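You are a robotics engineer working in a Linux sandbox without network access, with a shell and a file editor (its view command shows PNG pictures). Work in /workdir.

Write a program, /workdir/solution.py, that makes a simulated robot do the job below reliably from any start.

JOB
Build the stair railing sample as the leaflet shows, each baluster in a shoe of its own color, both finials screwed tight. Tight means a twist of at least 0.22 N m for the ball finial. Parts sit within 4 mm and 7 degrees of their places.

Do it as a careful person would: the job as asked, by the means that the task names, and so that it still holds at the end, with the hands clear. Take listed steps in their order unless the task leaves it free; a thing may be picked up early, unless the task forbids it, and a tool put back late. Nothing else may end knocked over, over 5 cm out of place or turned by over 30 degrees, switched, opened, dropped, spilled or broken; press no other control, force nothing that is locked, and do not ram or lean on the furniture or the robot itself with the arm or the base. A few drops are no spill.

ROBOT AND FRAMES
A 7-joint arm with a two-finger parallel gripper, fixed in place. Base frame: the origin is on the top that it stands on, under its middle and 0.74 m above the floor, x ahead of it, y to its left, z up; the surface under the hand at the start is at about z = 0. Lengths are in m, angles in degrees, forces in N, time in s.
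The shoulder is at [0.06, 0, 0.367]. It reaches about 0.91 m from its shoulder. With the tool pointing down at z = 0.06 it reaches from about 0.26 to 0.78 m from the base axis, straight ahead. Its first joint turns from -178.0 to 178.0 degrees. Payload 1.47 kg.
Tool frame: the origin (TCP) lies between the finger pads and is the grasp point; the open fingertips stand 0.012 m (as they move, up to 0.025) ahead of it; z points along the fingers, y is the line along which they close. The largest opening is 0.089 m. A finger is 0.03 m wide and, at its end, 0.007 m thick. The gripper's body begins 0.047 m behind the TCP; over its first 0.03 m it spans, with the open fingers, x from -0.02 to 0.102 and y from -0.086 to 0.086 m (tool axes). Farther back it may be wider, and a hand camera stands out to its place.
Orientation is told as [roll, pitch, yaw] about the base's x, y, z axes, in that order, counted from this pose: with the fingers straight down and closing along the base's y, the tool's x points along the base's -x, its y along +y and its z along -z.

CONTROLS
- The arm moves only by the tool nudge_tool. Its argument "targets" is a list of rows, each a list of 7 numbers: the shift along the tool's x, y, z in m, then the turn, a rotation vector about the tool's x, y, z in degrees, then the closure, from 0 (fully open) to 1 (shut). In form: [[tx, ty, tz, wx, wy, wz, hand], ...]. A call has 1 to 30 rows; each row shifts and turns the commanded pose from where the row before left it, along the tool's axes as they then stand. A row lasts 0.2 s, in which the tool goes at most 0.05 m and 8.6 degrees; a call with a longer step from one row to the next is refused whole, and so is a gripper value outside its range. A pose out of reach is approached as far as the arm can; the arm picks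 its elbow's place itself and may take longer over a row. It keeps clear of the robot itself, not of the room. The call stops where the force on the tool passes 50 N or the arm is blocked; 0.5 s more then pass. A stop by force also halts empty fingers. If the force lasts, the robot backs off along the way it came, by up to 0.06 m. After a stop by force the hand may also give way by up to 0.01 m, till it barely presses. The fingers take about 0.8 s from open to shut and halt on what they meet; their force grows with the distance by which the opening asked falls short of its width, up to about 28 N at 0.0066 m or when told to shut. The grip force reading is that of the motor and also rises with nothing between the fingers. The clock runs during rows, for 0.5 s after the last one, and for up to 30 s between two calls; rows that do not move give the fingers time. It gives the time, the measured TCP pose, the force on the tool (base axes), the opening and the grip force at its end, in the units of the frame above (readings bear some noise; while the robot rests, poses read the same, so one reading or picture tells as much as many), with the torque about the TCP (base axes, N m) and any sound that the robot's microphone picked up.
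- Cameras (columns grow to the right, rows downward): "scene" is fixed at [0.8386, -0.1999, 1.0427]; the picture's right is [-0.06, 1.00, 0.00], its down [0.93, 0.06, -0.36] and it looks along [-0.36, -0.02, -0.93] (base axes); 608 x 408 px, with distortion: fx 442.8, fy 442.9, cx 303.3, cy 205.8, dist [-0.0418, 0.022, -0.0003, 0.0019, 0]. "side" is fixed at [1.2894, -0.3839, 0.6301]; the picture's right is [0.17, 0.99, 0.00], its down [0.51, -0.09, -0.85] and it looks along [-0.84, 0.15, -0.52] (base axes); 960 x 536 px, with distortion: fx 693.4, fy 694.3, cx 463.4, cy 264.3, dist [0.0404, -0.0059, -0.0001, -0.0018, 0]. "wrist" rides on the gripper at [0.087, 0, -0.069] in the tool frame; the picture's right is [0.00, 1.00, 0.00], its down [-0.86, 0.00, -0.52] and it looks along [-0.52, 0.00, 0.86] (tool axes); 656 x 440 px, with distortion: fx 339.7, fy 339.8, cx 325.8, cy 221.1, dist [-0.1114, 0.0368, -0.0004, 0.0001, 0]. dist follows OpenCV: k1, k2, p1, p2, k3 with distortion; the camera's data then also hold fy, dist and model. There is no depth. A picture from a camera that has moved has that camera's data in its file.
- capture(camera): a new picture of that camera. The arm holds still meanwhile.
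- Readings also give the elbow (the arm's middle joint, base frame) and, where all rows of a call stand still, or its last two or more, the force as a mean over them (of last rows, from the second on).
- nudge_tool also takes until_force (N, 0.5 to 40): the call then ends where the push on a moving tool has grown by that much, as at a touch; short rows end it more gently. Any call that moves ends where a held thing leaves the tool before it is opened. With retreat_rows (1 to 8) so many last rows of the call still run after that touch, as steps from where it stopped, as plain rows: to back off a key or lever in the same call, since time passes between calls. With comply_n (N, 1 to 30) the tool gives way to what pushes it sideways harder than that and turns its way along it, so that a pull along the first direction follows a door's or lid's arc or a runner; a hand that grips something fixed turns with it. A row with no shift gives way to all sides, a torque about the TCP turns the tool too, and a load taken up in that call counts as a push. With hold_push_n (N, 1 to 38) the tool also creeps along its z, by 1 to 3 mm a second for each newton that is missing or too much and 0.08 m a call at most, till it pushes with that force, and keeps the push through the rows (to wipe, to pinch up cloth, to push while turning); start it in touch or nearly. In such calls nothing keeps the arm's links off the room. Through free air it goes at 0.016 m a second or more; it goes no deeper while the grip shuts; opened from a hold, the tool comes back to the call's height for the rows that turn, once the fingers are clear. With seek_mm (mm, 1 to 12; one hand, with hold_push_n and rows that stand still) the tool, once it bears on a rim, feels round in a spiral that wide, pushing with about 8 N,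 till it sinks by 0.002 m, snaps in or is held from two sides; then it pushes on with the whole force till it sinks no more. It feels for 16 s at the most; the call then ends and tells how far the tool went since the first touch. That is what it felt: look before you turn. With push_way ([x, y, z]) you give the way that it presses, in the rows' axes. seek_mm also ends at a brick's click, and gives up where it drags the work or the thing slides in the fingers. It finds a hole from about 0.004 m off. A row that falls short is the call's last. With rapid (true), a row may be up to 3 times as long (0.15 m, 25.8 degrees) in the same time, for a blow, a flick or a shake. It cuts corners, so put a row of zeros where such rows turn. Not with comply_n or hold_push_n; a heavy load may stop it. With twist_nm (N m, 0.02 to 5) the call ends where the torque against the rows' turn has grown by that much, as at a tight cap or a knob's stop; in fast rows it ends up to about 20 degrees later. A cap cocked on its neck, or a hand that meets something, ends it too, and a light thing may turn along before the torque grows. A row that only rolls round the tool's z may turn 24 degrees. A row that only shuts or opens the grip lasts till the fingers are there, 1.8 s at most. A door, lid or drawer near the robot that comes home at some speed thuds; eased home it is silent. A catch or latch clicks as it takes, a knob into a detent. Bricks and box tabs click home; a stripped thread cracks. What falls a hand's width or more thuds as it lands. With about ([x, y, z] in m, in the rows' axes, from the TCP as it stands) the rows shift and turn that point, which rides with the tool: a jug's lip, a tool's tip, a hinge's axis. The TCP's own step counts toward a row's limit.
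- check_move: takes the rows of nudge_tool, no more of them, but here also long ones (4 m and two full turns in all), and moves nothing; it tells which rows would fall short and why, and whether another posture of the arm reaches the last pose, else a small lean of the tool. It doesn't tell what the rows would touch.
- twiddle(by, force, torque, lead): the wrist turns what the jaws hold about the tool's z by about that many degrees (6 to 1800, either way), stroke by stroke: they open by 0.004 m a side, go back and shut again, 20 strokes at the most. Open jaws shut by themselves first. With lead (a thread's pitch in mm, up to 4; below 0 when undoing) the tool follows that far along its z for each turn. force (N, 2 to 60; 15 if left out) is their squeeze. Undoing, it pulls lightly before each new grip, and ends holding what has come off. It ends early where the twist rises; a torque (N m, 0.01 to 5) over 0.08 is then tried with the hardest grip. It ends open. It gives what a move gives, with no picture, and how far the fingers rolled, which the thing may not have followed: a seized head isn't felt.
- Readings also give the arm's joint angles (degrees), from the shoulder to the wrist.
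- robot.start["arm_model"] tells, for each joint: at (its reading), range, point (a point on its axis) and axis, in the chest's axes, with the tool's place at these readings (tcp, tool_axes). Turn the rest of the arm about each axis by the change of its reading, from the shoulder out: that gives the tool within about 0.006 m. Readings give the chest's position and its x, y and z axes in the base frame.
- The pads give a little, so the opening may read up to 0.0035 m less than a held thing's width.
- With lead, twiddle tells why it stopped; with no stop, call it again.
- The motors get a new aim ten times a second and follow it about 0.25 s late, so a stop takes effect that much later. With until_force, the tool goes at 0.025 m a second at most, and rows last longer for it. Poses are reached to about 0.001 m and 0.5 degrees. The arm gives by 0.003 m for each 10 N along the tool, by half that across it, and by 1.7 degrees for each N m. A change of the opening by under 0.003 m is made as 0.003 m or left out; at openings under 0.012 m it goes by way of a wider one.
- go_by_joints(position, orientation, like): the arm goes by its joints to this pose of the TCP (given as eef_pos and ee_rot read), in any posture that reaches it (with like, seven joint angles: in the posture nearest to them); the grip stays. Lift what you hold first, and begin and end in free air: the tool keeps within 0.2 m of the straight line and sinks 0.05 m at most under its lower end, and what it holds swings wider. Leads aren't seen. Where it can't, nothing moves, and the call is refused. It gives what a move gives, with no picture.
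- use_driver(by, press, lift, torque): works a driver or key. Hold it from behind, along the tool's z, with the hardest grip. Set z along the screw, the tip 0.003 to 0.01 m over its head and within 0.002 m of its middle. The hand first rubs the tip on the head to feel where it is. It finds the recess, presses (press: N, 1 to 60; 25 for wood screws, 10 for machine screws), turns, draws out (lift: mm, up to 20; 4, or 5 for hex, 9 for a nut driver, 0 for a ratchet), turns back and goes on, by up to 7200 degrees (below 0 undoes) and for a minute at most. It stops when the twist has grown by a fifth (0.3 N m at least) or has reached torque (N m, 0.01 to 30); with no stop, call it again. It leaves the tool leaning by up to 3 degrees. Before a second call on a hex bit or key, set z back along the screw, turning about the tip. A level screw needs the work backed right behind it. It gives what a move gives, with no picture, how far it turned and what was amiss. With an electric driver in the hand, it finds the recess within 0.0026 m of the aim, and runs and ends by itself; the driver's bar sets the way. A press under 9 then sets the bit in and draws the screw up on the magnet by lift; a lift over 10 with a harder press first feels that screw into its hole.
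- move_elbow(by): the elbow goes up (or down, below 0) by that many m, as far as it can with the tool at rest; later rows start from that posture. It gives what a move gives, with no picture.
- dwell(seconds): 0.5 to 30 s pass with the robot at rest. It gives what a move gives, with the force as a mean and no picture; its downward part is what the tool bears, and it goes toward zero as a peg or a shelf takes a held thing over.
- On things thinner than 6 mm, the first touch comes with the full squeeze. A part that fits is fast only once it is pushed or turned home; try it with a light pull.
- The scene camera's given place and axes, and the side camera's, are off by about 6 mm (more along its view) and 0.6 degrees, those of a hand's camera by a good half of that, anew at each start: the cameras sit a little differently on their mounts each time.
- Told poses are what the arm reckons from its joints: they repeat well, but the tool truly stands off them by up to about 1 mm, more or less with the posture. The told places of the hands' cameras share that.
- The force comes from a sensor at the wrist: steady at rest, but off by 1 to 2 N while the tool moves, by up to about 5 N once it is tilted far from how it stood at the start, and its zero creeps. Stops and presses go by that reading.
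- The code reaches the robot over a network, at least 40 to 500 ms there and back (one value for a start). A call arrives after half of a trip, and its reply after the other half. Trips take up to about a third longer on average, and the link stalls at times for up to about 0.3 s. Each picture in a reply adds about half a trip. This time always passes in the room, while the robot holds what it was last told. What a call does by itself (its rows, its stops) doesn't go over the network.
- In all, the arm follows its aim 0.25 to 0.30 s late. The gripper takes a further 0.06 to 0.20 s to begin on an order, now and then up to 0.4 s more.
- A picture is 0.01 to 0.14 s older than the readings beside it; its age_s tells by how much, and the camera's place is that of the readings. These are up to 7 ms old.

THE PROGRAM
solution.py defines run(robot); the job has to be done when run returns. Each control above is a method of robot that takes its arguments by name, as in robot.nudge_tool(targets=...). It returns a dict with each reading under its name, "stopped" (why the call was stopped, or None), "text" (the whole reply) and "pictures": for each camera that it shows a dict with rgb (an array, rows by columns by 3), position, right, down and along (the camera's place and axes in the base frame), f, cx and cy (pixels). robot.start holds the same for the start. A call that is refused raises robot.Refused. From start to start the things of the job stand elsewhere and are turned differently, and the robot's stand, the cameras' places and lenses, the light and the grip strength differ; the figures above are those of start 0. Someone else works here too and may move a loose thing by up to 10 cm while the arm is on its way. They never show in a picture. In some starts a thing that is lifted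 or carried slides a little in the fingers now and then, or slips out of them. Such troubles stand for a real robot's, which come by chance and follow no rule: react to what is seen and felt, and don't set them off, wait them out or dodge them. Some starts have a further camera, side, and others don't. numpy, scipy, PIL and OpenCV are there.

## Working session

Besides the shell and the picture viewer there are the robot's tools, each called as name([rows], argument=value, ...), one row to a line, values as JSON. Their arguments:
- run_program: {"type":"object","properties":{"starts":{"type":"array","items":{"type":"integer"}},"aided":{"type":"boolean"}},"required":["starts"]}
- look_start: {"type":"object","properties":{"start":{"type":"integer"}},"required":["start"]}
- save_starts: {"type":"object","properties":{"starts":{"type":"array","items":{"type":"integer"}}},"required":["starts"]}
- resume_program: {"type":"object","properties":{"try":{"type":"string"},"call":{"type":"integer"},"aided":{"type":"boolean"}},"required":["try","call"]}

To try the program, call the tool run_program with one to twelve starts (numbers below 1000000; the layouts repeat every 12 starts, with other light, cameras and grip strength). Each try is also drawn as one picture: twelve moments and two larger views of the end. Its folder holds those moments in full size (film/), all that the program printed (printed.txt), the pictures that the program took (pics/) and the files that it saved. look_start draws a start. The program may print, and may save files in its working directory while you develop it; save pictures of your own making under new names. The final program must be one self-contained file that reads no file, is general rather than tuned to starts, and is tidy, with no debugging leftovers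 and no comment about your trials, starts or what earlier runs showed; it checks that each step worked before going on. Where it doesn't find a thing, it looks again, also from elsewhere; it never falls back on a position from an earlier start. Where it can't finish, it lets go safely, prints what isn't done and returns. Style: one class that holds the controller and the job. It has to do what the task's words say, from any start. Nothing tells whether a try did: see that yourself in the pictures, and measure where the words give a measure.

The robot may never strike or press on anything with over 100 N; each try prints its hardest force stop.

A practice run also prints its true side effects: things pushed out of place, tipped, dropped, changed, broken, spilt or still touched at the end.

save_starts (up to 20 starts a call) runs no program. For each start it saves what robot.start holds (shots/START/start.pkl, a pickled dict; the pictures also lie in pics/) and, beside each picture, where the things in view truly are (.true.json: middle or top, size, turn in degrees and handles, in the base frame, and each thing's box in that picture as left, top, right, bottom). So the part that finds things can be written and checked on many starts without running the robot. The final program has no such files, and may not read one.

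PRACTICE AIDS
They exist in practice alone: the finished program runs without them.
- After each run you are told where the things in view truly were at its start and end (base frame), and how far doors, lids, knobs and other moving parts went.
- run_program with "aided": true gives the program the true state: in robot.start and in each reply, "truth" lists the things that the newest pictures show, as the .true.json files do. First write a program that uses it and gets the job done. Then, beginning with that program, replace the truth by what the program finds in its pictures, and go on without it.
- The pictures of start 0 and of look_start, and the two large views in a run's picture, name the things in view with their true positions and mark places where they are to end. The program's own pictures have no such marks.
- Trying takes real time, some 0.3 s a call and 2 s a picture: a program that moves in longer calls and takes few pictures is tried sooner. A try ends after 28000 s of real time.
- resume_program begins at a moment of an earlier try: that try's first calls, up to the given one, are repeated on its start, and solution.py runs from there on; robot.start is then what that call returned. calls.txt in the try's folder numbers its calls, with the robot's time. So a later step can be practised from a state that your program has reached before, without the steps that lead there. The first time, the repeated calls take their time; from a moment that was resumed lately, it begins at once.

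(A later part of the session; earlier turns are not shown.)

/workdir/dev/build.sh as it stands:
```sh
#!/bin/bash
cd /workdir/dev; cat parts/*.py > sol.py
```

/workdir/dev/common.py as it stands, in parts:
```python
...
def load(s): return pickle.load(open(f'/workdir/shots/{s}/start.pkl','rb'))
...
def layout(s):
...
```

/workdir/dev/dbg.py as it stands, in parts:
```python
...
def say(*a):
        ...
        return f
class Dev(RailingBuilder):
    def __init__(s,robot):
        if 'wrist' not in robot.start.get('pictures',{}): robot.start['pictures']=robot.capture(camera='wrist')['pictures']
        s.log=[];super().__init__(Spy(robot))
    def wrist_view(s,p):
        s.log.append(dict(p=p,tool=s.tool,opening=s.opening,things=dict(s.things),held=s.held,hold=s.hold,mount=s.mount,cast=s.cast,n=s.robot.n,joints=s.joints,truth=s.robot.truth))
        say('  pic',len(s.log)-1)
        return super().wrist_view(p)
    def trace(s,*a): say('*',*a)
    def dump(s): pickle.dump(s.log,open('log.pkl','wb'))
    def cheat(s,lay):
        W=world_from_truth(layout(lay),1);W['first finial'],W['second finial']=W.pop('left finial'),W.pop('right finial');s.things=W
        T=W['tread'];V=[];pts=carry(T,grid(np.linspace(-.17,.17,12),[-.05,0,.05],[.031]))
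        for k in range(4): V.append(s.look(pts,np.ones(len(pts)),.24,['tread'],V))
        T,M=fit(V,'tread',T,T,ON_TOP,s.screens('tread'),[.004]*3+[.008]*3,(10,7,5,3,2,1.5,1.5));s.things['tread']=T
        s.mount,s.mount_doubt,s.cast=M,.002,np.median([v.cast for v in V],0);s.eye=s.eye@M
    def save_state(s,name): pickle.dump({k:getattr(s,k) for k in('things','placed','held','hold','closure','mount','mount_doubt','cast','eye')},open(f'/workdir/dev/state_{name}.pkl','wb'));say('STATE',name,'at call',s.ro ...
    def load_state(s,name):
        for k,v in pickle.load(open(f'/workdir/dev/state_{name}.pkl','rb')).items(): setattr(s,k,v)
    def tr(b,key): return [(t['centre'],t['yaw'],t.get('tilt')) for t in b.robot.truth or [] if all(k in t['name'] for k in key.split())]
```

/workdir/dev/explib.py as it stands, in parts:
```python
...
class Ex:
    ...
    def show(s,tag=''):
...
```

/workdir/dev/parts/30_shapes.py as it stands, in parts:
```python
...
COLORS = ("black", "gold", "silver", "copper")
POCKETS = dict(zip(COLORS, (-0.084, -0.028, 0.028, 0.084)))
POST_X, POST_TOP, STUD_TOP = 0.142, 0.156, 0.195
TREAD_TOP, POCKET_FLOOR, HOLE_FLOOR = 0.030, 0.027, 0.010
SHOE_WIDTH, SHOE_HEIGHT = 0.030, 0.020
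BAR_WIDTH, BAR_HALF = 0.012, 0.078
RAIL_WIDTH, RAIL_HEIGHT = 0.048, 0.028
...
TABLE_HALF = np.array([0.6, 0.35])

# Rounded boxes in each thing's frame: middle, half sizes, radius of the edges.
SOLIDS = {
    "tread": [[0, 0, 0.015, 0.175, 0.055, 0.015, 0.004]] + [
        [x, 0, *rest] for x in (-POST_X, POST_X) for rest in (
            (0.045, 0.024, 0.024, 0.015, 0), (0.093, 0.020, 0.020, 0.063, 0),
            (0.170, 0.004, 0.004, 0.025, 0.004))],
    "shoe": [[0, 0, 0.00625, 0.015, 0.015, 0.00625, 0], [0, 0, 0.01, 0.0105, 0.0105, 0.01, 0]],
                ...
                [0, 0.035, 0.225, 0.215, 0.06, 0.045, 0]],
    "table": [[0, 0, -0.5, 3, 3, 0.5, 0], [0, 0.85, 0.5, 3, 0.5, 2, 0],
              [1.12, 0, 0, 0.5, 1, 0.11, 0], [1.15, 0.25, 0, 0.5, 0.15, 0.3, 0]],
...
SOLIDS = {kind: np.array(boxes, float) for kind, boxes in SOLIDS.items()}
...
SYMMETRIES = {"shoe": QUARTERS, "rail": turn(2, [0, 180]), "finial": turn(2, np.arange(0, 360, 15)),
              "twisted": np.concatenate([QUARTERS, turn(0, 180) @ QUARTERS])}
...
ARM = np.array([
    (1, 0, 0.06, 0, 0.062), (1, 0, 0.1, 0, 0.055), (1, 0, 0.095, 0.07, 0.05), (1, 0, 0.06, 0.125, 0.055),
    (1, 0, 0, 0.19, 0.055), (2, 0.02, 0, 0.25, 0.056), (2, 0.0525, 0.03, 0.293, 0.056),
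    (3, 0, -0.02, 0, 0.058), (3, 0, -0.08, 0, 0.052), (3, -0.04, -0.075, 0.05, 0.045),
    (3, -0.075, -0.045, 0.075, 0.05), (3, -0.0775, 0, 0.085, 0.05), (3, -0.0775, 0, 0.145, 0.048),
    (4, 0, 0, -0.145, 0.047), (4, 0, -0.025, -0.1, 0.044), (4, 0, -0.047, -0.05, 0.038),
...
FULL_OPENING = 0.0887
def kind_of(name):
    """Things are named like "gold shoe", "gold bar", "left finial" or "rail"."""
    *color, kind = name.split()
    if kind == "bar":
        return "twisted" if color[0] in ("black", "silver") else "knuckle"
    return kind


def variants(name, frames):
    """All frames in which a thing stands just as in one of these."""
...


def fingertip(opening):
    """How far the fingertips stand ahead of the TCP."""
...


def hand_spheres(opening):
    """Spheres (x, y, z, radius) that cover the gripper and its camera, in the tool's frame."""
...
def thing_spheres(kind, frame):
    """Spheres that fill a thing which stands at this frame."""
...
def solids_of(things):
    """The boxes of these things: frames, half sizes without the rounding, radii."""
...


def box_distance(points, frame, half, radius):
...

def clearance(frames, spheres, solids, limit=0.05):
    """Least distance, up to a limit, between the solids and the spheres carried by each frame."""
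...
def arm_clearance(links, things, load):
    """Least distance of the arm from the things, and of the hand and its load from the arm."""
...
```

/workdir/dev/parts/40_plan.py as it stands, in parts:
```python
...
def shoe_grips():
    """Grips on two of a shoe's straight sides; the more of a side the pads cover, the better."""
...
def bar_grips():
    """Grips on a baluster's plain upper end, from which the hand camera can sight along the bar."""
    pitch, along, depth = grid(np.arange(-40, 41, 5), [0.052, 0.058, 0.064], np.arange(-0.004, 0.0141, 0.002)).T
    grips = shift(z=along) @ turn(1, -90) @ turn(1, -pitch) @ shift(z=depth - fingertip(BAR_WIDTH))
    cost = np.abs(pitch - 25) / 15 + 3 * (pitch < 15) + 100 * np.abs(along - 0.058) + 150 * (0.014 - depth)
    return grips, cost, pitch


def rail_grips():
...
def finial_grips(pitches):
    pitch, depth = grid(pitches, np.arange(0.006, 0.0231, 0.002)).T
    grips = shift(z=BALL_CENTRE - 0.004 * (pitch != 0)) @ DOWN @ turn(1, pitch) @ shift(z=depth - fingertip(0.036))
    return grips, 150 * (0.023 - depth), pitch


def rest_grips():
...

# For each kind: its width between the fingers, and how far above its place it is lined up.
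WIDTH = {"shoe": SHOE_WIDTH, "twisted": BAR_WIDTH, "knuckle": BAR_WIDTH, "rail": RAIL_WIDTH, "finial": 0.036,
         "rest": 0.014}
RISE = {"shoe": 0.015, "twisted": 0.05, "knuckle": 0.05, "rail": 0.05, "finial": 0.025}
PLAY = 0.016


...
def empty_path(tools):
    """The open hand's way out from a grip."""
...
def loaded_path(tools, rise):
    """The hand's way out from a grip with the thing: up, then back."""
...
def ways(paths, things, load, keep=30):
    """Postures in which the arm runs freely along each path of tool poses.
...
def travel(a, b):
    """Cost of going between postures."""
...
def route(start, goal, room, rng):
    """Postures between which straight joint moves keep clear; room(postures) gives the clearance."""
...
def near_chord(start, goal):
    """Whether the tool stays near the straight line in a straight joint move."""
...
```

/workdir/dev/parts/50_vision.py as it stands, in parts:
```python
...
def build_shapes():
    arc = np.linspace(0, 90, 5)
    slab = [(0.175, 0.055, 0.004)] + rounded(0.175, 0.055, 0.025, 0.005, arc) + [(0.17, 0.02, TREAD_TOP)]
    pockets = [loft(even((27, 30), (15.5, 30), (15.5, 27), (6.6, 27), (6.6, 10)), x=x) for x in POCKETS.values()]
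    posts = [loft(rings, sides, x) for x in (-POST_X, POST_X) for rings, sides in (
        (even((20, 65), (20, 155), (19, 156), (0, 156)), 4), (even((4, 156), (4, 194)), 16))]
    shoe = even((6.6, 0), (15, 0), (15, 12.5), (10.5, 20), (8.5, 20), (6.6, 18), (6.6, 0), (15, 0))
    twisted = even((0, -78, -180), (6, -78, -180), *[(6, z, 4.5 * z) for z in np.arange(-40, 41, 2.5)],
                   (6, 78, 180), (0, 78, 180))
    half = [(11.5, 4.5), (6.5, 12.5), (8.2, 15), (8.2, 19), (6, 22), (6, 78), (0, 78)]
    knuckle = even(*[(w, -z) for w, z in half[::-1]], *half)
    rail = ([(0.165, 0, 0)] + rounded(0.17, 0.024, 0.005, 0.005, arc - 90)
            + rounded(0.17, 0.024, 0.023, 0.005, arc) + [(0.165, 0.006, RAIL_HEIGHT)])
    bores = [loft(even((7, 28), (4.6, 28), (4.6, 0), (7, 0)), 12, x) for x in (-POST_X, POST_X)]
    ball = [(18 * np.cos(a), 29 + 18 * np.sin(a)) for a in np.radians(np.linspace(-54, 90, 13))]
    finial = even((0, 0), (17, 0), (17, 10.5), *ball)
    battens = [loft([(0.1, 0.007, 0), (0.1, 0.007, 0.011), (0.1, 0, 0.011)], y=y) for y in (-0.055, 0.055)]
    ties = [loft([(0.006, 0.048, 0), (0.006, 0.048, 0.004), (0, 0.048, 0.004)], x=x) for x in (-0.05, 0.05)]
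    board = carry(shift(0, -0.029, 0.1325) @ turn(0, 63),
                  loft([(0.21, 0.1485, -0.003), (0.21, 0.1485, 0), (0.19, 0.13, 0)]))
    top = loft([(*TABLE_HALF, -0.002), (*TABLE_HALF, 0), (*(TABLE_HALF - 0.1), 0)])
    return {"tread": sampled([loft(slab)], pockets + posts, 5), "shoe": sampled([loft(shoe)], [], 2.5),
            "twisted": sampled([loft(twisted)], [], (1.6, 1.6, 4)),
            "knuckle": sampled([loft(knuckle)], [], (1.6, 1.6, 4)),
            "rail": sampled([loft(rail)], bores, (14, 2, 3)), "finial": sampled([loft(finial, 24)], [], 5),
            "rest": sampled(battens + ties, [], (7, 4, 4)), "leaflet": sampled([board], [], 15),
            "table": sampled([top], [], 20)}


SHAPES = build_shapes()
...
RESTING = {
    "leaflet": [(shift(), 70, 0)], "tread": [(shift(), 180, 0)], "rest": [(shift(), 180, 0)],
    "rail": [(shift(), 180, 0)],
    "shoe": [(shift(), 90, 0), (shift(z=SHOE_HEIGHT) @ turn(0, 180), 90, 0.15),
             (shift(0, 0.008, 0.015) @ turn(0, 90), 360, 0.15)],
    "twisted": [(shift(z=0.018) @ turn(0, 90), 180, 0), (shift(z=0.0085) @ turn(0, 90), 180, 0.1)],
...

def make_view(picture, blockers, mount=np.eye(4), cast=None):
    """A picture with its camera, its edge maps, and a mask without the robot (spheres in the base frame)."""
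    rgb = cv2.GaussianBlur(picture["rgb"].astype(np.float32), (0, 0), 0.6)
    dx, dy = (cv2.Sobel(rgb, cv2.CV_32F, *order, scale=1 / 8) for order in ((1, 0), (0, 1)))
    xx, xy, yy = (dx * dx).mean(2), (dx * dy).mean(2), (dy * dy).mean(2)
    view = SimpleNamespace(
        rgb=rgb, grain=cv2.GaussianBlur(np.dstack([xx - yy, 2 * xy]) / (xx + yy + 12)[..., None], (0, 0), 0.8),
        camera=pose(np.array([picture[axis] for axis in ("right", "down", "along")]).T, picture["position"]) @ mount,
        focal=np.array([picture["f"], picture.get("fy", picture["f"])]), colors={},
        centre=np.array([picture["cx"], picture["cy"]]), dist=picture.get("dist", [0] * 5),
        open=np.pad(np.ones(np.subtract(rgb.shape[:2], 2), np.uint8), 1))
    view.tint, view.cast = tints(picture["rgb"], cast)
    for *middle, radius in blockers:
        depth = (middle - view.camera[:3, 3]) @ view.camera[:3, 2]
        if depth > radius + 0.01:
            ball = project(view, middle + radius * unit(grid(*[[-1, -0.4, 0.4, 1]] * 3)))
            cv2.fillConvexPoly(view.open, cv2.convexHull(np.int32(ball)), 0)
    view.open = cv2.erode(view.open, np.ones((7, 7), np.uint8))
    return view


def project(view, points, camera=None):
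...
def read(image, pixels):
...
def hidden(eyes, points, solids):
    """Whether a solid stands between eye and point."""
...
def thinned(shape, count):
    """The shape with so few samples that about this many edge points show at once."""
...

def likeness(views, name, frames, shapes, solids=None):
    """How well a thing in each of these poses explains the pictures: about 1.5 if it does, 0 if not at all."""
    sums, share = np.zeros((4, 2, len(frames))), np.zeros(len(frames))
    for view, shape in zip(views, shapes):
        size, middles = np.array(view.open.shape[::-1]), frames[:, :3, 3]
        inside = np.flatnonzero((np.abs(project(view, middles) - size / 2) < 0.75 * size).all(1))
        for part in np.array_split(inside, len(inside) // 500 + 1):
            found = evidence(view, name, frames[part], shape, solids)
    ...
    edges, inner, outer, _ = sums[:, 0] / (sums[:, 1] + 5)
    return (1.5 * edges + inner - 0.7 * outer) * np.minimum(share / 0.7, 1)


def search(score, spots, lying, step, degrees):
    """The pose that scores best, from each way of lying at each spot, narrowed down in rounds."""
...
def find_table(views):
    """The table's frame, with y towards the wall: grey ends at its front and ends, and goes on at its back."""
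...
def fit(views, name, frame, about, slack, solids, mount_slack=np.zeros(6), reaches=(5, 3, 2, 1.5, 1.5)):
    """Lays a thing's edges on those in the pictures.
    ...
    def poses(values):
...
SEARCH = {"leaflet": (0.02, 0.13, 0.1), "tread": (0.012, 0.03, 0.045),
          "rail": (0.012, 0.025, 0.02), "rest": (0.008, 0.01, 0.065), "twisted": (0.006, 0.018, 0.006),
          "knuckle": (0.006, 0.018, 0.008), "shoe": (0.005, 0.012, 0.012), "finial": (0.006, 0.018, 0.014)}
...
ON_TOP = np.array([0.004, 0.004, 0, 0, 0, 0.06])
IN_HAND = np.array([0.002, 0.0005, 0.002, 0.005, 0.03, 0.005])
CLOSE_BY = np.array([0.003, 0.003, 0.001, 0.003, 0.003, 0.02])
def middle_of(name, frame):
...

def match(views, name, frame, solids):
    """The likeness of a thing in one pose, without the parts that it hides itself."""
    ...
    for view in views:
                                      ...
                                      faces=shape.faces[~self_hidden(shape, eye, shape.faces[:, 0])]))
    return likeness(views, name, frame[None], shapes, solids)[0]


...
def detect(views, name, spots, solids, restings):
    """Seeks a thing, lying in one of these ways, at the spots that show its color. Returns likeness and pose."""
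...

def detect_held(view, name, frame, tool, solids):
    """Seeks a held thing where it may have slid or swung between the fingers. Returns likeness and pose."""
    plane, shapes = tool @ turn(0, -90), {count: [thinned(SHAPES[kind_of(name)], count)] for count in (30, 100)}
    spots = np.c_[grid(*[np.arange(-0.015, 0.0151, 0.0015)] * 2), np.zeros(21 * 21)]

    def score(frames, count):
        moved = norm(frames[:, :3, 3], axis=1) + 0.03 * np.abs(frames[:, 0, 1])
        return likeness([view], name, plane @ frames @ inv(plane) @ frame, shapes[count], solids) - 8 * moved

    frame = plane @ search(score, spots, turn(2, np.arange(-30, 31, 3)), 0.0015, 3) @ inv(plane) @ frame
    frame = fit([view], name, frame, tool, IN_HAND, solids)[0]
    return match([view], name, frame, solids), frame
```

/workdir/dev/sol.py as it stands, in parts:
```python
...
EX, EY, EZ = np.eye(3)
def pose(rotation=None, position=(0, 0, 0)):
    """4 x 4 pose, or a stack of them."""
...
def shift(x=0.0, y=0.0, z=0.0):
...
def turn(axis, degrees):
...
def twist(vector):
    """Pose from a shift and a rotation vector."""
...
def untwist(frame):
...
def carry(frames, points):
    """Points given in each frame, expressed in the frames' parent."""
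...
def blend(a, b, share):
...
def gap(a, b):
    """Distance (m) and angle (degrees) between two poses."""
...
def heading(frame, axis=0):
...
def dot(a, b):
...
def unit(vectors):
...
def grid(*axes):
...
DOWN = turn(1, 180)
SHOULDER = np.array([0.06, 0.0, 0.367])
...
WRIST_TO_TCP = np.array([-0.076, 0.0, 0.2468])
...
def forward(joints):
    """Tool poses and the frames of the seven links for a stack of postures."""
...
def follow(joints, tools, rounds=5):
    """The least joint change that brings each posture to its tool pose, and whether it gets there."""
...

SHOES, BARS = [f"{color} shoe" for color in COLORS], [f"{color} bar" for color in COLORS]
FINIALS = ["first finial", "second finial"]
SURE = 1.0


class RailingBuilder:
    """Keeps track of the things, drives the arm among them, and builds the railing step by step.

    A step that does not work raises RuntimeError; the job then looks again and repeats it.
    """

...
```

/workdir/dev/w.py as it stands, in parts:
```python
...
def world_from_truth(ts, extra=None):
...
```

View /workdir/out/a.png

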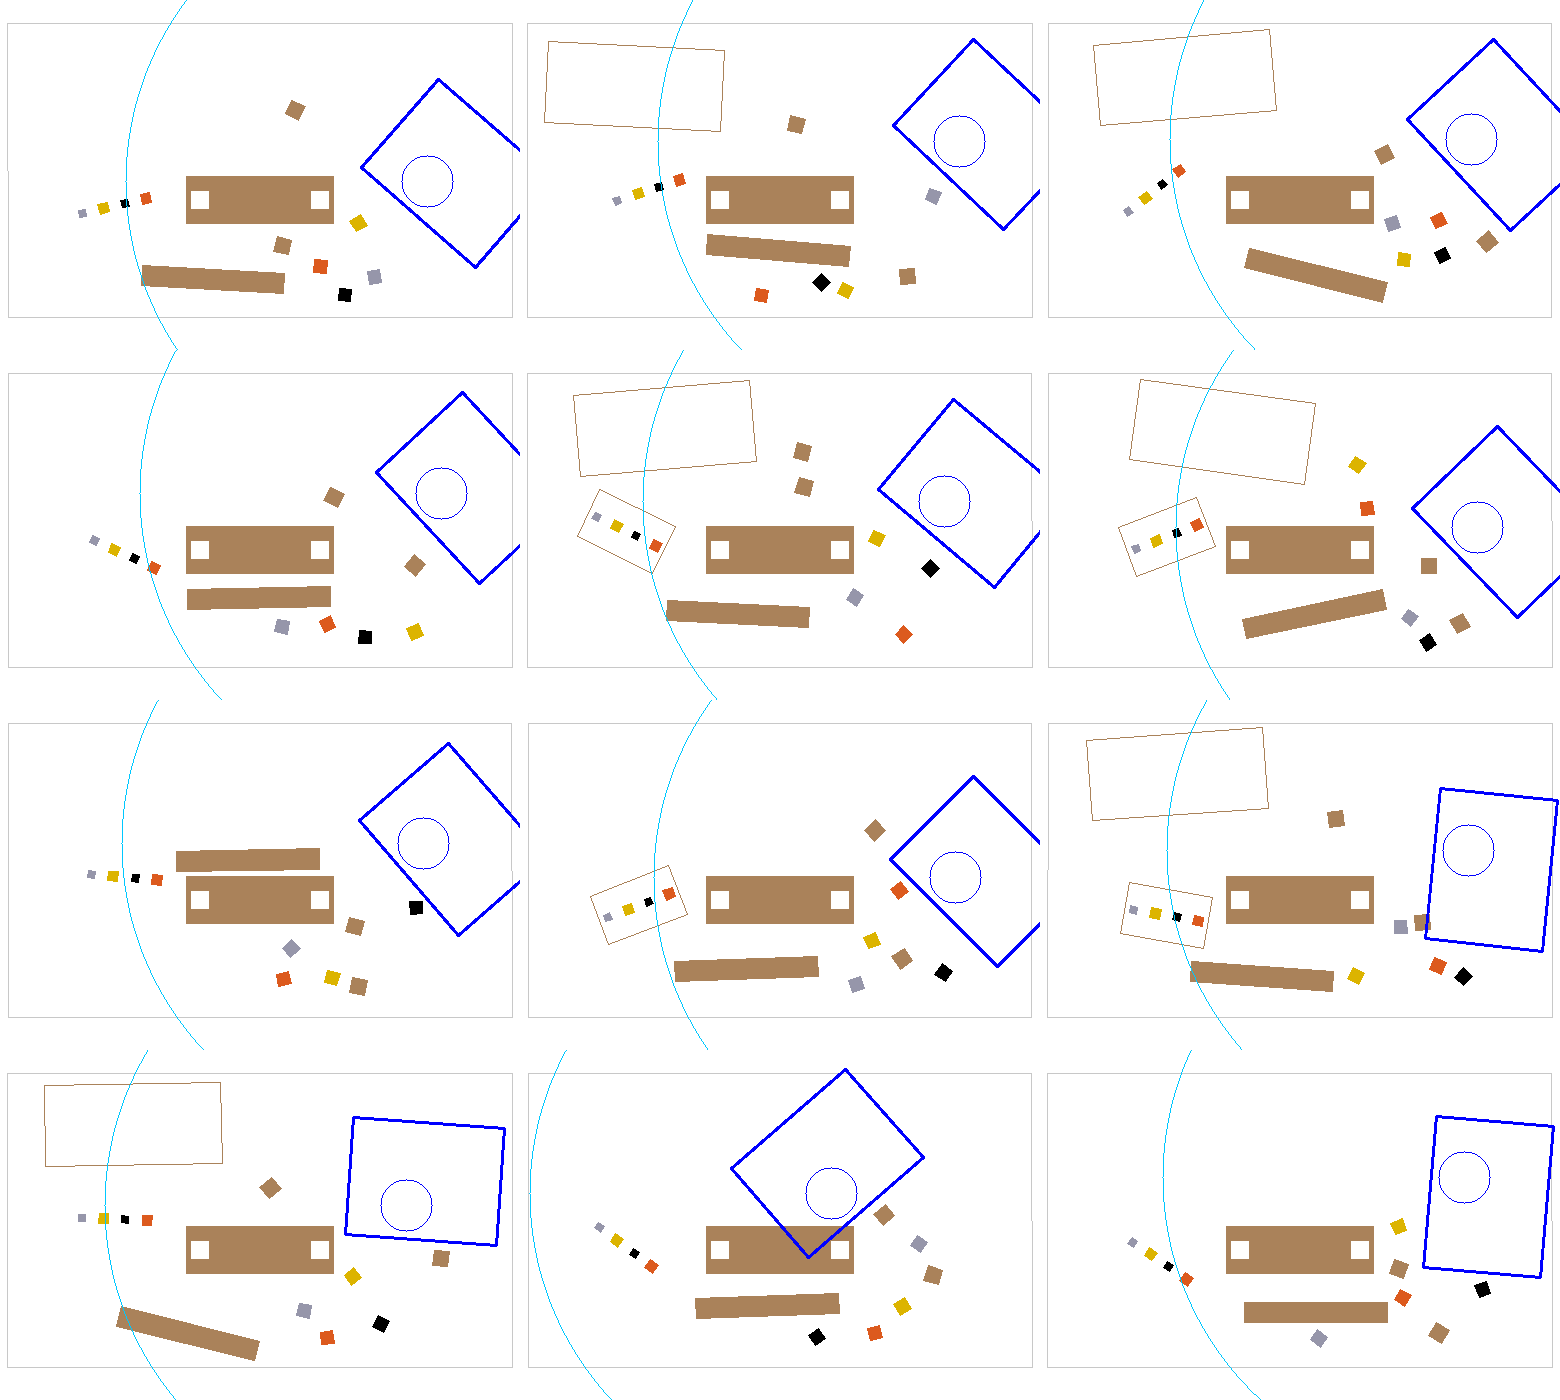

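```bash
cd /workdir/runs && grep -h -E "^\*|^tread|^short|^after" 017_start2/log.txt 018_start2/log.txt | cut -c1-170 | head -70; grep -h TEXT 017_start2/log.txt 018_start2/log.txt 015_start2/log.txt| sort | uniq -c | sort -rn | cut -c1-260 | head -14; cd ../dev; python3 -c "
from common import *
print([load(s)['eef_pos'][2] for s in range(24)]); print(load(0).keys())"
```

```text
* grip black bar 10.81 40.00 3.40 4.49
* seen 0.89 [-1.1  0.  -0.9  0.   4.8  0. ]
* gripped [ 0.2  0.6 -0.5 -2.3  1.7 -2.8]
* hold 0.11 [ 0.7  0.  -0.5  0.1 -3.2  0. ]
* hold 0.24 [ 0.7 -0.  -0.2  0.1 -4.7  0.1]
* hold 0.17 [ 0.6 -0.1 -0.7  0.6 -2.5  0.5]
tread 1.31 [-0.1  0.1  0.6  1.5 -0.7  0. ]
short [ 0.  -0.7 -0.5 -5.  -1.3  4.3]
after [([0.519, -0.23, 0.037], 137.0, 0), ([0.519, -0.23, 0.088], 137.0, 0)]
* slide [    0.    -60.      0.     -0.     -0.  -1570.8] 0.00 14.10
* seen 1.51 [ 1.7  0.2  0.   0.   0.  -3.3]
* slid None
* grip gold bar 9.14 25.00 2.40 3.54
* seen 1.35 [ 0.1  0.  -1.9 -0.1  5.8  0. ]
* gripped [ 0.6  0.1 -1.4 -3.9  1.9  0.8]
* hold 0.66 [ 0.9 -0.  -0.8  0.4 -5.3  0.7]
* hold 0.50 [  0.5   0.1   0.8  -0.9 -16.1  -1.3]
* hold 0.38 [-1.2  0.   0.7 -0.2  6.9 -0.3]
tread 1.03 [ 0.3  0.5  0.  -2.7 -1.5 -0.2]
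short [ 1.5 -1.2 18.3 -2.4 -0.9 -7.4]
short [  0.    3.1   1.5  -4.1   4.4 -20.8]
after [([0.478, -0.193, 0.037], -133.0, 0), ([0.478, -0.193, 0.088], 137.0, 180)]
* grip silver bar 8.66 25.00 2.40 3.59
* seen 1.20 [ 0.2  0.  -0.5 -0.1  9.9  0. ]
* gripped [  0.7  -2.   -0.3  -7.7  -1.8 -14.6]
* hold 0.50 [ 0.5 -0.1 -0.8 -0.1 10.4 -0.2]
* hold 0.57 [ 1.2  0.1  0.5 -1.1 -3.  -1.7]
* hold 0.21 [-0.4  0.2 -0.2 -0.9 10.3 -0.9]
tread 1.00 [ 0.4  0.4 -0.1 -3.6  3.9  1.7]
short [-0.5  3.1  2.   4.1  0.8  6.2]
after [([0.437, -0.155, 0.037], 137.0, 0), ([0.437, -0.155, 0.088], 137.0, 180)]
* grip copper bar inf -15.00 7.77 inf
* slide [-90.  -0.   0.  -0.   0.  -0.] 0.00 9.14
* seen 1.75 [-3.3  0.4 -0.   0.   0.  -0.4]
* slid None
* grip copper bar 9.47 25.00 2.40 3.79
* seen 1.34 [ 0.6  0.  -1.3 -0.1  9.8  0. ]
* gripped [-0.1 -0.8 -0.1 -9.3 -1.7 -3.6]
* hold 0.69 [-0.9  0.1  0.5 -0.5  4.4 -0.7]
* hold 0.59 [ 1.   0.2  0.2 -1.4 -2.4 -2.2]
* hold 0.45 [-1.   0.1  0.8 -0.7 12.1 -1. ]
tread 0.71 [ 0.2  0.7 -0.  -1.8  3.1  3.2]
short [-0.1  0.5 25.2  5.4 -0.1  4.4]
short [-0.5  1.   2.3 14.1 -2.4  3.2]
after [([0.395, -0.117, 0.037], 47.0, 0), ([0.396, -0.117, 0.088], 138.0, 180)]
* grip rail 6.22 0.00 0.00 3.56
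* seen 1.39 [-0.3  0.5  0.   0.   0.   5.7]
* gripped [ 0.4  0.6 -0.8  3.5  5.2  5.8]
* hold 0.38 [-0.  -0.5  1.4  0.3 -6.3 -4.7]
* hold 0.38 [ 1.1 -0.3  1.8  0.2 -4.7 -5.8]
* hold 0.37 [ 1.1 -0.6  1.4  0.6 -8.6 -4.9]
tread 0.00 [ 0. -0.  0.  0.  0.  0.]
short [-1.   0.4 19.7 -0.   5.2 -2.9]
short [-0.3  0.4 19.8]
short [-0.3  0.4 19.8]
short [ 0.6  0.9 -0.2]
* grip second finial 9.50 45.00 2.55 3.99
* seen 0.99 [-0.   0.1  0.5 -1.2  0.  -0. ]
* gripped [ 1.5 -0.1 -1.3  0.9  5.2  4.7]
* hold 0.58 [-0.7  0.3  1.7 -0.4 -4.4  0.1]
* hold 0.71 [-0.7  0.1  2.  -0.2 -5.   0.1]
* hold 0.64 [-0.3  0.3  1.9 -0.5 -3.   0.1]
short [1.4 1.2 2.  4.7 3.6 4.4]
* grip second finial 9.08 0.00 0.15 5.54
* seen 0.96 [0.8 0.4 0.  0.  0.  1.2]
* gripped [ -0.1   0.3   0.2  -0.  -10.5   0.7]
* hold 0.95 [-0.1 -0.1  0.1 -0.2  0.1  0. ]
* hold 0.77 [ 0.3  0.   0.1 -0.1  2.9  0. ]
* hold 0.60 [ 0.  -0.   0.3  0.1  1.2  0. ]
short [ 0.7  0.1  7.4 -0.9 -3.4 -3. ]
      2      TEXT stopped in row 5: the force on the tool changed by as much as was asked; the commanded pose now lies on the row's line, as far along as the tool got
      2      TEXT stopped in row 4: the force on the tool changed by as much as was asked; the commanded pose now lies on the row's line, as far along as the tool got
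      2      TEXT stopped in row 11: the force on the tool changed by as much as was asked; the commanded pose now lies on the row's line, as far along as the tool got
      2      TEXT stopped in row 10: the force on the tool changed by as much as was asked; the commanded pose now lies on the row's line, as far along as the tool got
      2      TEXT POSTURE OFF [-1. -2.  3.  0. -4. -2.  1.]
      2      TEXT POSTURE OFF [-1. -2.  3.  0. -3. -1.  1.]
      1      TEXT the tool went since the first touch: [0.0019, -0.0008, -0.0035] | stopped in row 2: it sank and bears again, or is held from two sides; the commanded pose is now the measured one
      1      TEXT the tool went since the first touch: [0.0014, -0.0016, -0.0031] | stopped in row 2: it sank and bears again, or is held from two sides; the commanded pose is now the measured one
      1      TEXT the tool went since the first touch: [0.001, -0.0031, -0.0036] | stopped in row 2: it sank and bears again, or is held from two sides; the commanded pose is now the measured one
      1      TEXT the tool went since the first touch: [0.0007, 0.0002, -0.0228] | stopped in row 2: it sank and bears again, or is held from two sides; the commanded pose is now the measured one
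      1      TEXT the tool went since the first touch: [0.0003, 0.0005, -0.0035]
      1      TEXT the tool went since the first touch: [-0.0027, -0.0048, -0.0013]
      1      TEXT the tool went since the first touch: [-0.0002, -0.0008, -0.0199] | stopped in row 2: it sank and bears again, or is held from two sides; the commanded pose is now the measured one
      1      TEXT stopped in row 8: the force on the tool changed by as much as was asked; the commanded pose now lies on the row's line, as far along as the tool got
[0.3713, 0.3234, 0.3597, 0.378, 0.3213, 0.2959, 0.3201, 0.3693, 0.3205, 0.334, 0.2882, 0.3618, 0.3491, 0.3461, 0.3478, 0.2758, 0.3761, 0.302, 0.2752, 0.2728, 0.3284, 0.3683, 0.2831, 0.2703]
dict_keys(['stopped', 'text', 'time_s', 'eef_pos', 'ee_rot', 'contact_force', 'moment', 'opening', 'finger_force', 'joint angles', 'elbow', 'chest position', 'chest axes', 'pictures', 'arm_model'])
```

```bash
cd /workdir/dev && OMP_NUM_THREADS=1 python3 show.py 017_start2 2 4 6 7 && tail -3 ../runs/017_start2/calls.txt | cut -c1-200
```

```text
301 490.6 s nudge_tool
302 491.6 s nudge_tool
303 494.4 s nudge_tool
```

View /workdir/out/a.png

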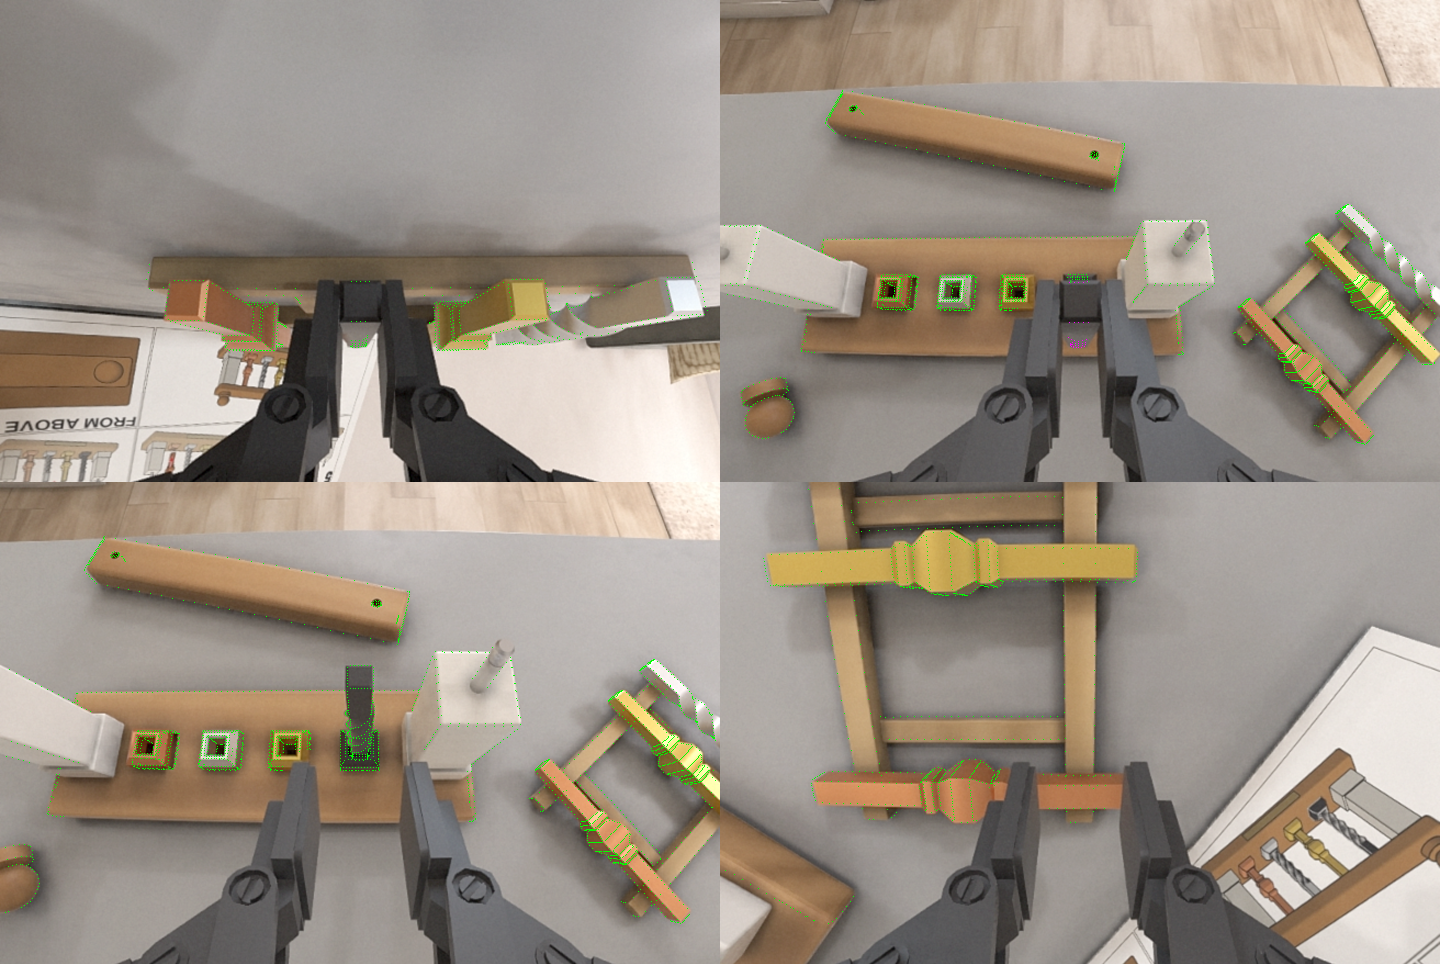

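```bash
cd /workdir/dev && cp -r parts parts_old && python3 - <<'EOF'
import re
p='parts/50_vision.py';s=open(p).read()
s=s.replace('''def likeness(views, name, frames, shapes, solids=None):
    """How well a thing in each of these poses explains the pictures: about 1.5 if it does, 0 if not at all."""''',
'''def likeness(views, name, frames, shapes, solids=None, unseen=0.0):
    """How well a thing in each of these poses explains the pictures: about 1.5 if it does, 0 if not at all.

    The less of the thing is in view, the nearer the result is to `unseen`.
    """''')
s=s.replace("return (1.5 * edges + inner - 0.7 * outer) * np.minimum(share / 0.7, 1)","return unseen + (1.5 * edges + inner - 0.7 * outer - unseen) * np.minimum(share / 0.7, 1)")
s=s.replace("def match(views, name, frame, solids):","def match(views, name, frame, solids, unseen=0.0):")
s=s.replace("return likeness(views, name, frame[None], shapes, solids)[0]","return likeness(views, name, frame[None], shapes, solids, unseen)[0]")
i=s.index('def detect_held')
s=s[:i]+'''def detect_held(view, name, frame, tool, solids):
    """Where a held thing shows, which was last at this frame but may have slid or swung between the fingers."""
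    views = [SimpleNamespace(**{**vars(view), "open": whole_picture(view.rgb)})]
    plane, shapes = tool @ turn(0, -90), {count: [thinned(SHAPES[kind_of(name)], count)] for count in (30, 100)}
    spots = np.c_[grid(*[np.arange(-0.015, 0.0151, 0.0015)] * 2), np.zeros(21 * 21)]

    def score(moves, count):
        size = norm(moves[:, :3, 3], axis=1) + 0.03 * np.abs(moves[:, 0, 1])
        return likeness(views, name, plane @ moves @ inv(plane) @ frame, shapes[count], solids) - 8 * size

    slid = plane @ search(score, spots, turn(2, np.arange(-30, 31, 3)), 0.0015, 3) @ inv(plane) @ frame
    frame, slid = (fit(views, name, start, tool, IN_HAND, solids)[0] for start in (frame, slid))
    return slid if match(views, name, slid, solids) > match(views, name, frame, solids) + 0.15 else frame
'''
s=s.replace('''def make_view(''','''def whole_picture(rgb):
    return np.pad(np.ones(np.subtract(rgb.shape[:2], 2), np.uint8), 1)


def make_view(''')
s=s.replace('''dist=picture.get("dist", [0] * 5),
        open=np.pad(np.ones(np.subtract(rgb.shape[:2], 2), np.uint8), 1))''','''dist=picture.get("dist", [0] * 5), open=whole_picture(rgb))''')
open(p,'w').write(s)

p='parts/30_shapes.py';s=open(p).read()
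s=s.replace('''    "table": [[0, 0, -0.5''','''    "finger": [[0, 0.0035, -0.02, 0.0155, 0.0035, 0.02, 0]],
    "table": [[0, 0, -0.5''')
s=s.replace('''# Rounded boxes in each''','''SHOES, BARS = [f"{color} shoe" for color in COLORS], [f"{color} bar" for color in COLORS]
FINIALS = ["first finial", "second finial"]

# The parts in the leaflet's order, with their places in the frame of the tread.
PLACES = {**{shoe: shift(x, 0, POCKET_FLOOR) for shoe, x in zip(SHOES, POCKETS)},
          **{bar: shift(x, 0, HOLE_FLOOR + BAR_HALF) for bar, x in zip(BARS, POCKETS)},
          "rail": shift(z=POST_TOP),
          **{finial: shift(x, 0, POST_TOP + RAIL_HEIGHT) for finial, x in zip(FINIALS, (-POST_X, POST_X))}}

# Rounded boxes in each''')
s=s.replace('POCKETS = dict(zip(COLORS, (-0.084, -0.028, 0.028, 0.084)))','POCKETS = (-0.084, -0.028, 0.028, 0.084)')
s=s.replace('"left finial"','"first finial"')
open(p,'w').write(s)
p='parts/50_vision.py';s=open(p).read();s=s.replace('POCKETS.values()','POCKETS');open(p,'w').write(s)

p='parts/40_plan.py';s=open(p).read()
s=s.replace('''# For each kind: its width between the fingers, and how far above its place it is lined up.
WIDTH = {"shoe": SHOE_WIDTH, "twisted": BAR_WIDTH, "knuckle": BAR_WIDTH, "rail": RAIL_WIDTH, "finial": 0.036,
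         "rest": 0.014}
RISE = {"shoe": 0.015, "twisted": 0.05, "knuckle": 0.05, "rail": 0.05, "finial": 0.025}
PLAY = 0.016
''','''def top_presses(kind, alongs, across, height):
    """Tool poses with the parted fingertips just above a thing's top, lined up with its length."""
    pitch, along, side = grid(np.arange(-45, 46, 15), alongs, across).T
    lowest = height + 0.003 + 0.0155 * np.abs(np.sin(np.radians(pitch)))
    grips = (shift(along, side, lowest) @ turn(2, 90) @ DOWN @ turn(1, pitch)
             @ shift(z=-fingertip(WIDTH[kind] + PLAY)))
    return grips, np.abs(pitch) / 20 + 40 * np.abs(along), np.arange(len(grips))


# For each kind: its width between the fingers, and how far above its place it is lined up.
WIDTH = {"shoe": SHOE_WIDTH, "twisted": BAR_WIDTH, "knuckle": BAR_WIDTH, "rail": RAIL_WIDTH, "finial": 0.036,
         "rest": 0.014, "tread": 0.05}
RISE = {"shoe": 0.015, "twisted": 0.05, "knuckle": 0.05, "rail": 0.05, "finial": 0.025}
PLAY = 0.016
# The grips for putting a part in its place, for only moving it, and for sliding a thing on the table.
GRIPS = {"shoe": shoe_grips(), "twisted": bar_grips(), "knuckle": bar_grips(), "rail": rail_grips(),
         "finial": finial_grips([0])}
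MOVING_GRIPS = {**GRIPS, "finial": finial_grips(np.arange(-120, 121, 5))}
SLIDING_GRIPS = {"rest": rest_grips(), "rail": top_presses("rail", [0, -0.03, 0.03], [0], RAIL_HEIGHT)}
''')
s=s.replace('''    return grips, 150 * (0.023 - depth), pitch''','''    return grips, 150 * (0.023 - depth) + (pitch > 0), pitch''')
s=s.replace('''    cost = np.abs(pitch - 25) / 15 + 3 * (pitch < 15) + 100''','''    cost = np.abs(pitch - 20) / 8 + 3 * (pitch < 15) + 100''')
open(p,'w').write(s)
EOF
cat > parts/60_control.py <<'EOF'

# ---------------------------------------------------------------- the controller and the job

SURE, SEEN, LIKELY = 1.2, 0.7, 0.45    # likenesses: beyond doubt, enough from close by, worth a closer look
EASY = 14                              # the cost up to which a grip is used as it is
TIGHT = 0.33                           # N m, well above the twist that the job asks for
STILL = np.zeros(6)


class RailingBuilder:
    """Keeps track of the things, drives the arm among them, and builds the railing step by step.

    A step that does not work raises RuntimeError; the job then gets clear, looks again and repeats it.
    """

    def __init__(self, robot):
        self.robot = robot
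        self.rng = np.random.default_rng(0)
        self.things = {"stand": np.eye(4)}
        self.placed, self.rest_stops = [], []
        self.held, self.hold, self.sighted = None, None, None
        self.views, self.cells, self.unseen = [], None, None
        self.closure = 0.0
        self.mount, self.mount_doubt, self.cast = np.eye(4), 0.005, None
        self.note(robot.start)
        self.view = self.wrist_view(robot.start["pictures"]["wrist"])
        self.eye = inv(self.tool) @ self.view.camera

    # ------------------------------------------------------------ moving

    def note(self, reply):
        """Takes in the readings of a reply. Returns why the call was stopped, if it was."""
        self.opening, self.joints = reply["opening"], np.radians(reply["joint angles"])
        self.tool = pose(Rotation.from_euler("xyz", reply["ee_rot"], degrees=True).as_matrix() @ DOWN[:3, :3],
                         reply["eef_pos"])
        return reply["stopped"]

    def nudge(self, rows, **options):
        return self.note(self.robot.nudge_tool(
            targets=[[*map(float, row), float(self.closure)] for row in rows], **options))

    def glide(self, *targets, pace=0.02, **options):
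        """Straight moves of the tool through these poses. Returns why the arm stopped, if it did."""
        rows, here = [], self.tool
        for target in targets:
            distance, angle = gap(here, target)
            count = int(max(distance / pace, angle / (250 * pace))) + 1
            frames = [blend(here, target, k / count) for k in range(count + 1)]
            rows += [untwist(inv(a) @ b) * [1, 1, 1, *[180 / np.pi] * 3] for a, b in zip(frames, frames[1:])]
            here = target
        rows += [] if options else [STILL]
        for start in range(0, len(rows), 30):
            stopped = self.nudge(rows[start:start + 30], **options)
            if stopped:
                return stopped
        return None

    def settle(self, target):
        """Brings the tool to a pose nearby, as exactly as the arm can."""
        for share in (1, 0.7, 0.6):
            distance, angle = gap(self.tool, target)
            if (distance > 0.0005 or angle > 0.3) and self.glide(blend(self.tool, target, share), pace=0.015):
                raise RuntimeError("the arm was stopped")
        if gap(self.tool, target)[0] > 0.003:
            raise RuntimeError("the arm fell short")

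    def set_opening(self, opening):
        closure = float(np.clip(1 - opening / FULL_OPENING, 0, 1))
        if abs(closure - self.closure) > 0.005:
            self.closure = closure
            self.nudge([STILL])

    def others(self, *names):
        return {name: frame for name, frame in self.things.items() if name not in names}

    def load(self):
        """The spheres of the hand and of what it holds."""
        hand = hand_spheres(self.opening)
        return np.vstack([hand, thing_spheres(kind_of(self.held), self.hold)]) if self.held else hand

    def go(self, goal):
        """Goes to a posture by a clear way, and keeps what it holds over the table where it can."""
        load, solids, table = self.load(), solids_of(self.things), inv(self.things["table"])

        def room(joints, over_table):
            tools, links = forward(joints)
            least = np.minimum(clearance(tools, load, solids), arm_clearance(links, self.things, load))
            least = np.minimum(least, 0.45 * (tools[:, 2, :3] @ load[:, :3].T + tools[:, 2, 3:] - load[:, 3]).min(1))
            inside = (TABLE_HALF - np.abs((table @ tools)[:, :2, 3])).min(1)
            return np.minimum(least, inside) if over_table else least

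        for over_table in (True, False) if self.held else (False,):
            stops = route(self.joints, goal, lambda joints: room(joints, over_table), self.rng)
            if stops:
                break
        else:
            raise RuntimeError("there is no clear way")
        for start, end in zip([self.joints] + stops, stops):
            if self.swing(start, end):
                raise RuntimeError("the arm was stopped on its way")
        self.nudge([STILL])

    def swing(self, start, end):
        """A straight joint move, in halves where it is too curved for one call. Returns why it stopped."""
        tool, middle = forward(end)[0], (start + end) / 2
        if near_chord(start, end):
            angles = Rotation.from_matrix(tool[:3, :3] @ DOWN[:3, :3].T).as_euler("xyz", degrees=True)
            try:
                return self.note(self.robot.go_by_joints(
                    position=tool[:3, 3].tolist(), orientation=angles.tolist(), like=np.degrees(end).tolist()))
            except self.robot.Refused:
                if np.abs(end - start).max() < 0.25:
                    return self.glide(forward(middle)[0], tool)
        return self.swing(start, middle) or self.swing(middle, end)

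    # ------------------------------------------------------------ seeing

    def hand_outline(self, margin):
        hand = hand_spheres(self.opening)
        return np.c_[carry(self.tool, hand[:, :3]), hand[:, 3] + margin]

    def wrist_view(self, picture):
        return make_view(picture, self.hand_outline(self.mount_doubt), self.mount, self.cast)

    def room_view(self, picture):
        links = forward(self.joints)[1]
        arm = [(*carry(links[int(link)], np.array([middle]))[0], radius) for link, *middle, radius in ARM]
        return make_view(picture, np.vstack([self.hand_outline(0.01), arm, thing_spheres("stand", np.eye(4))]))

    def capture(self):
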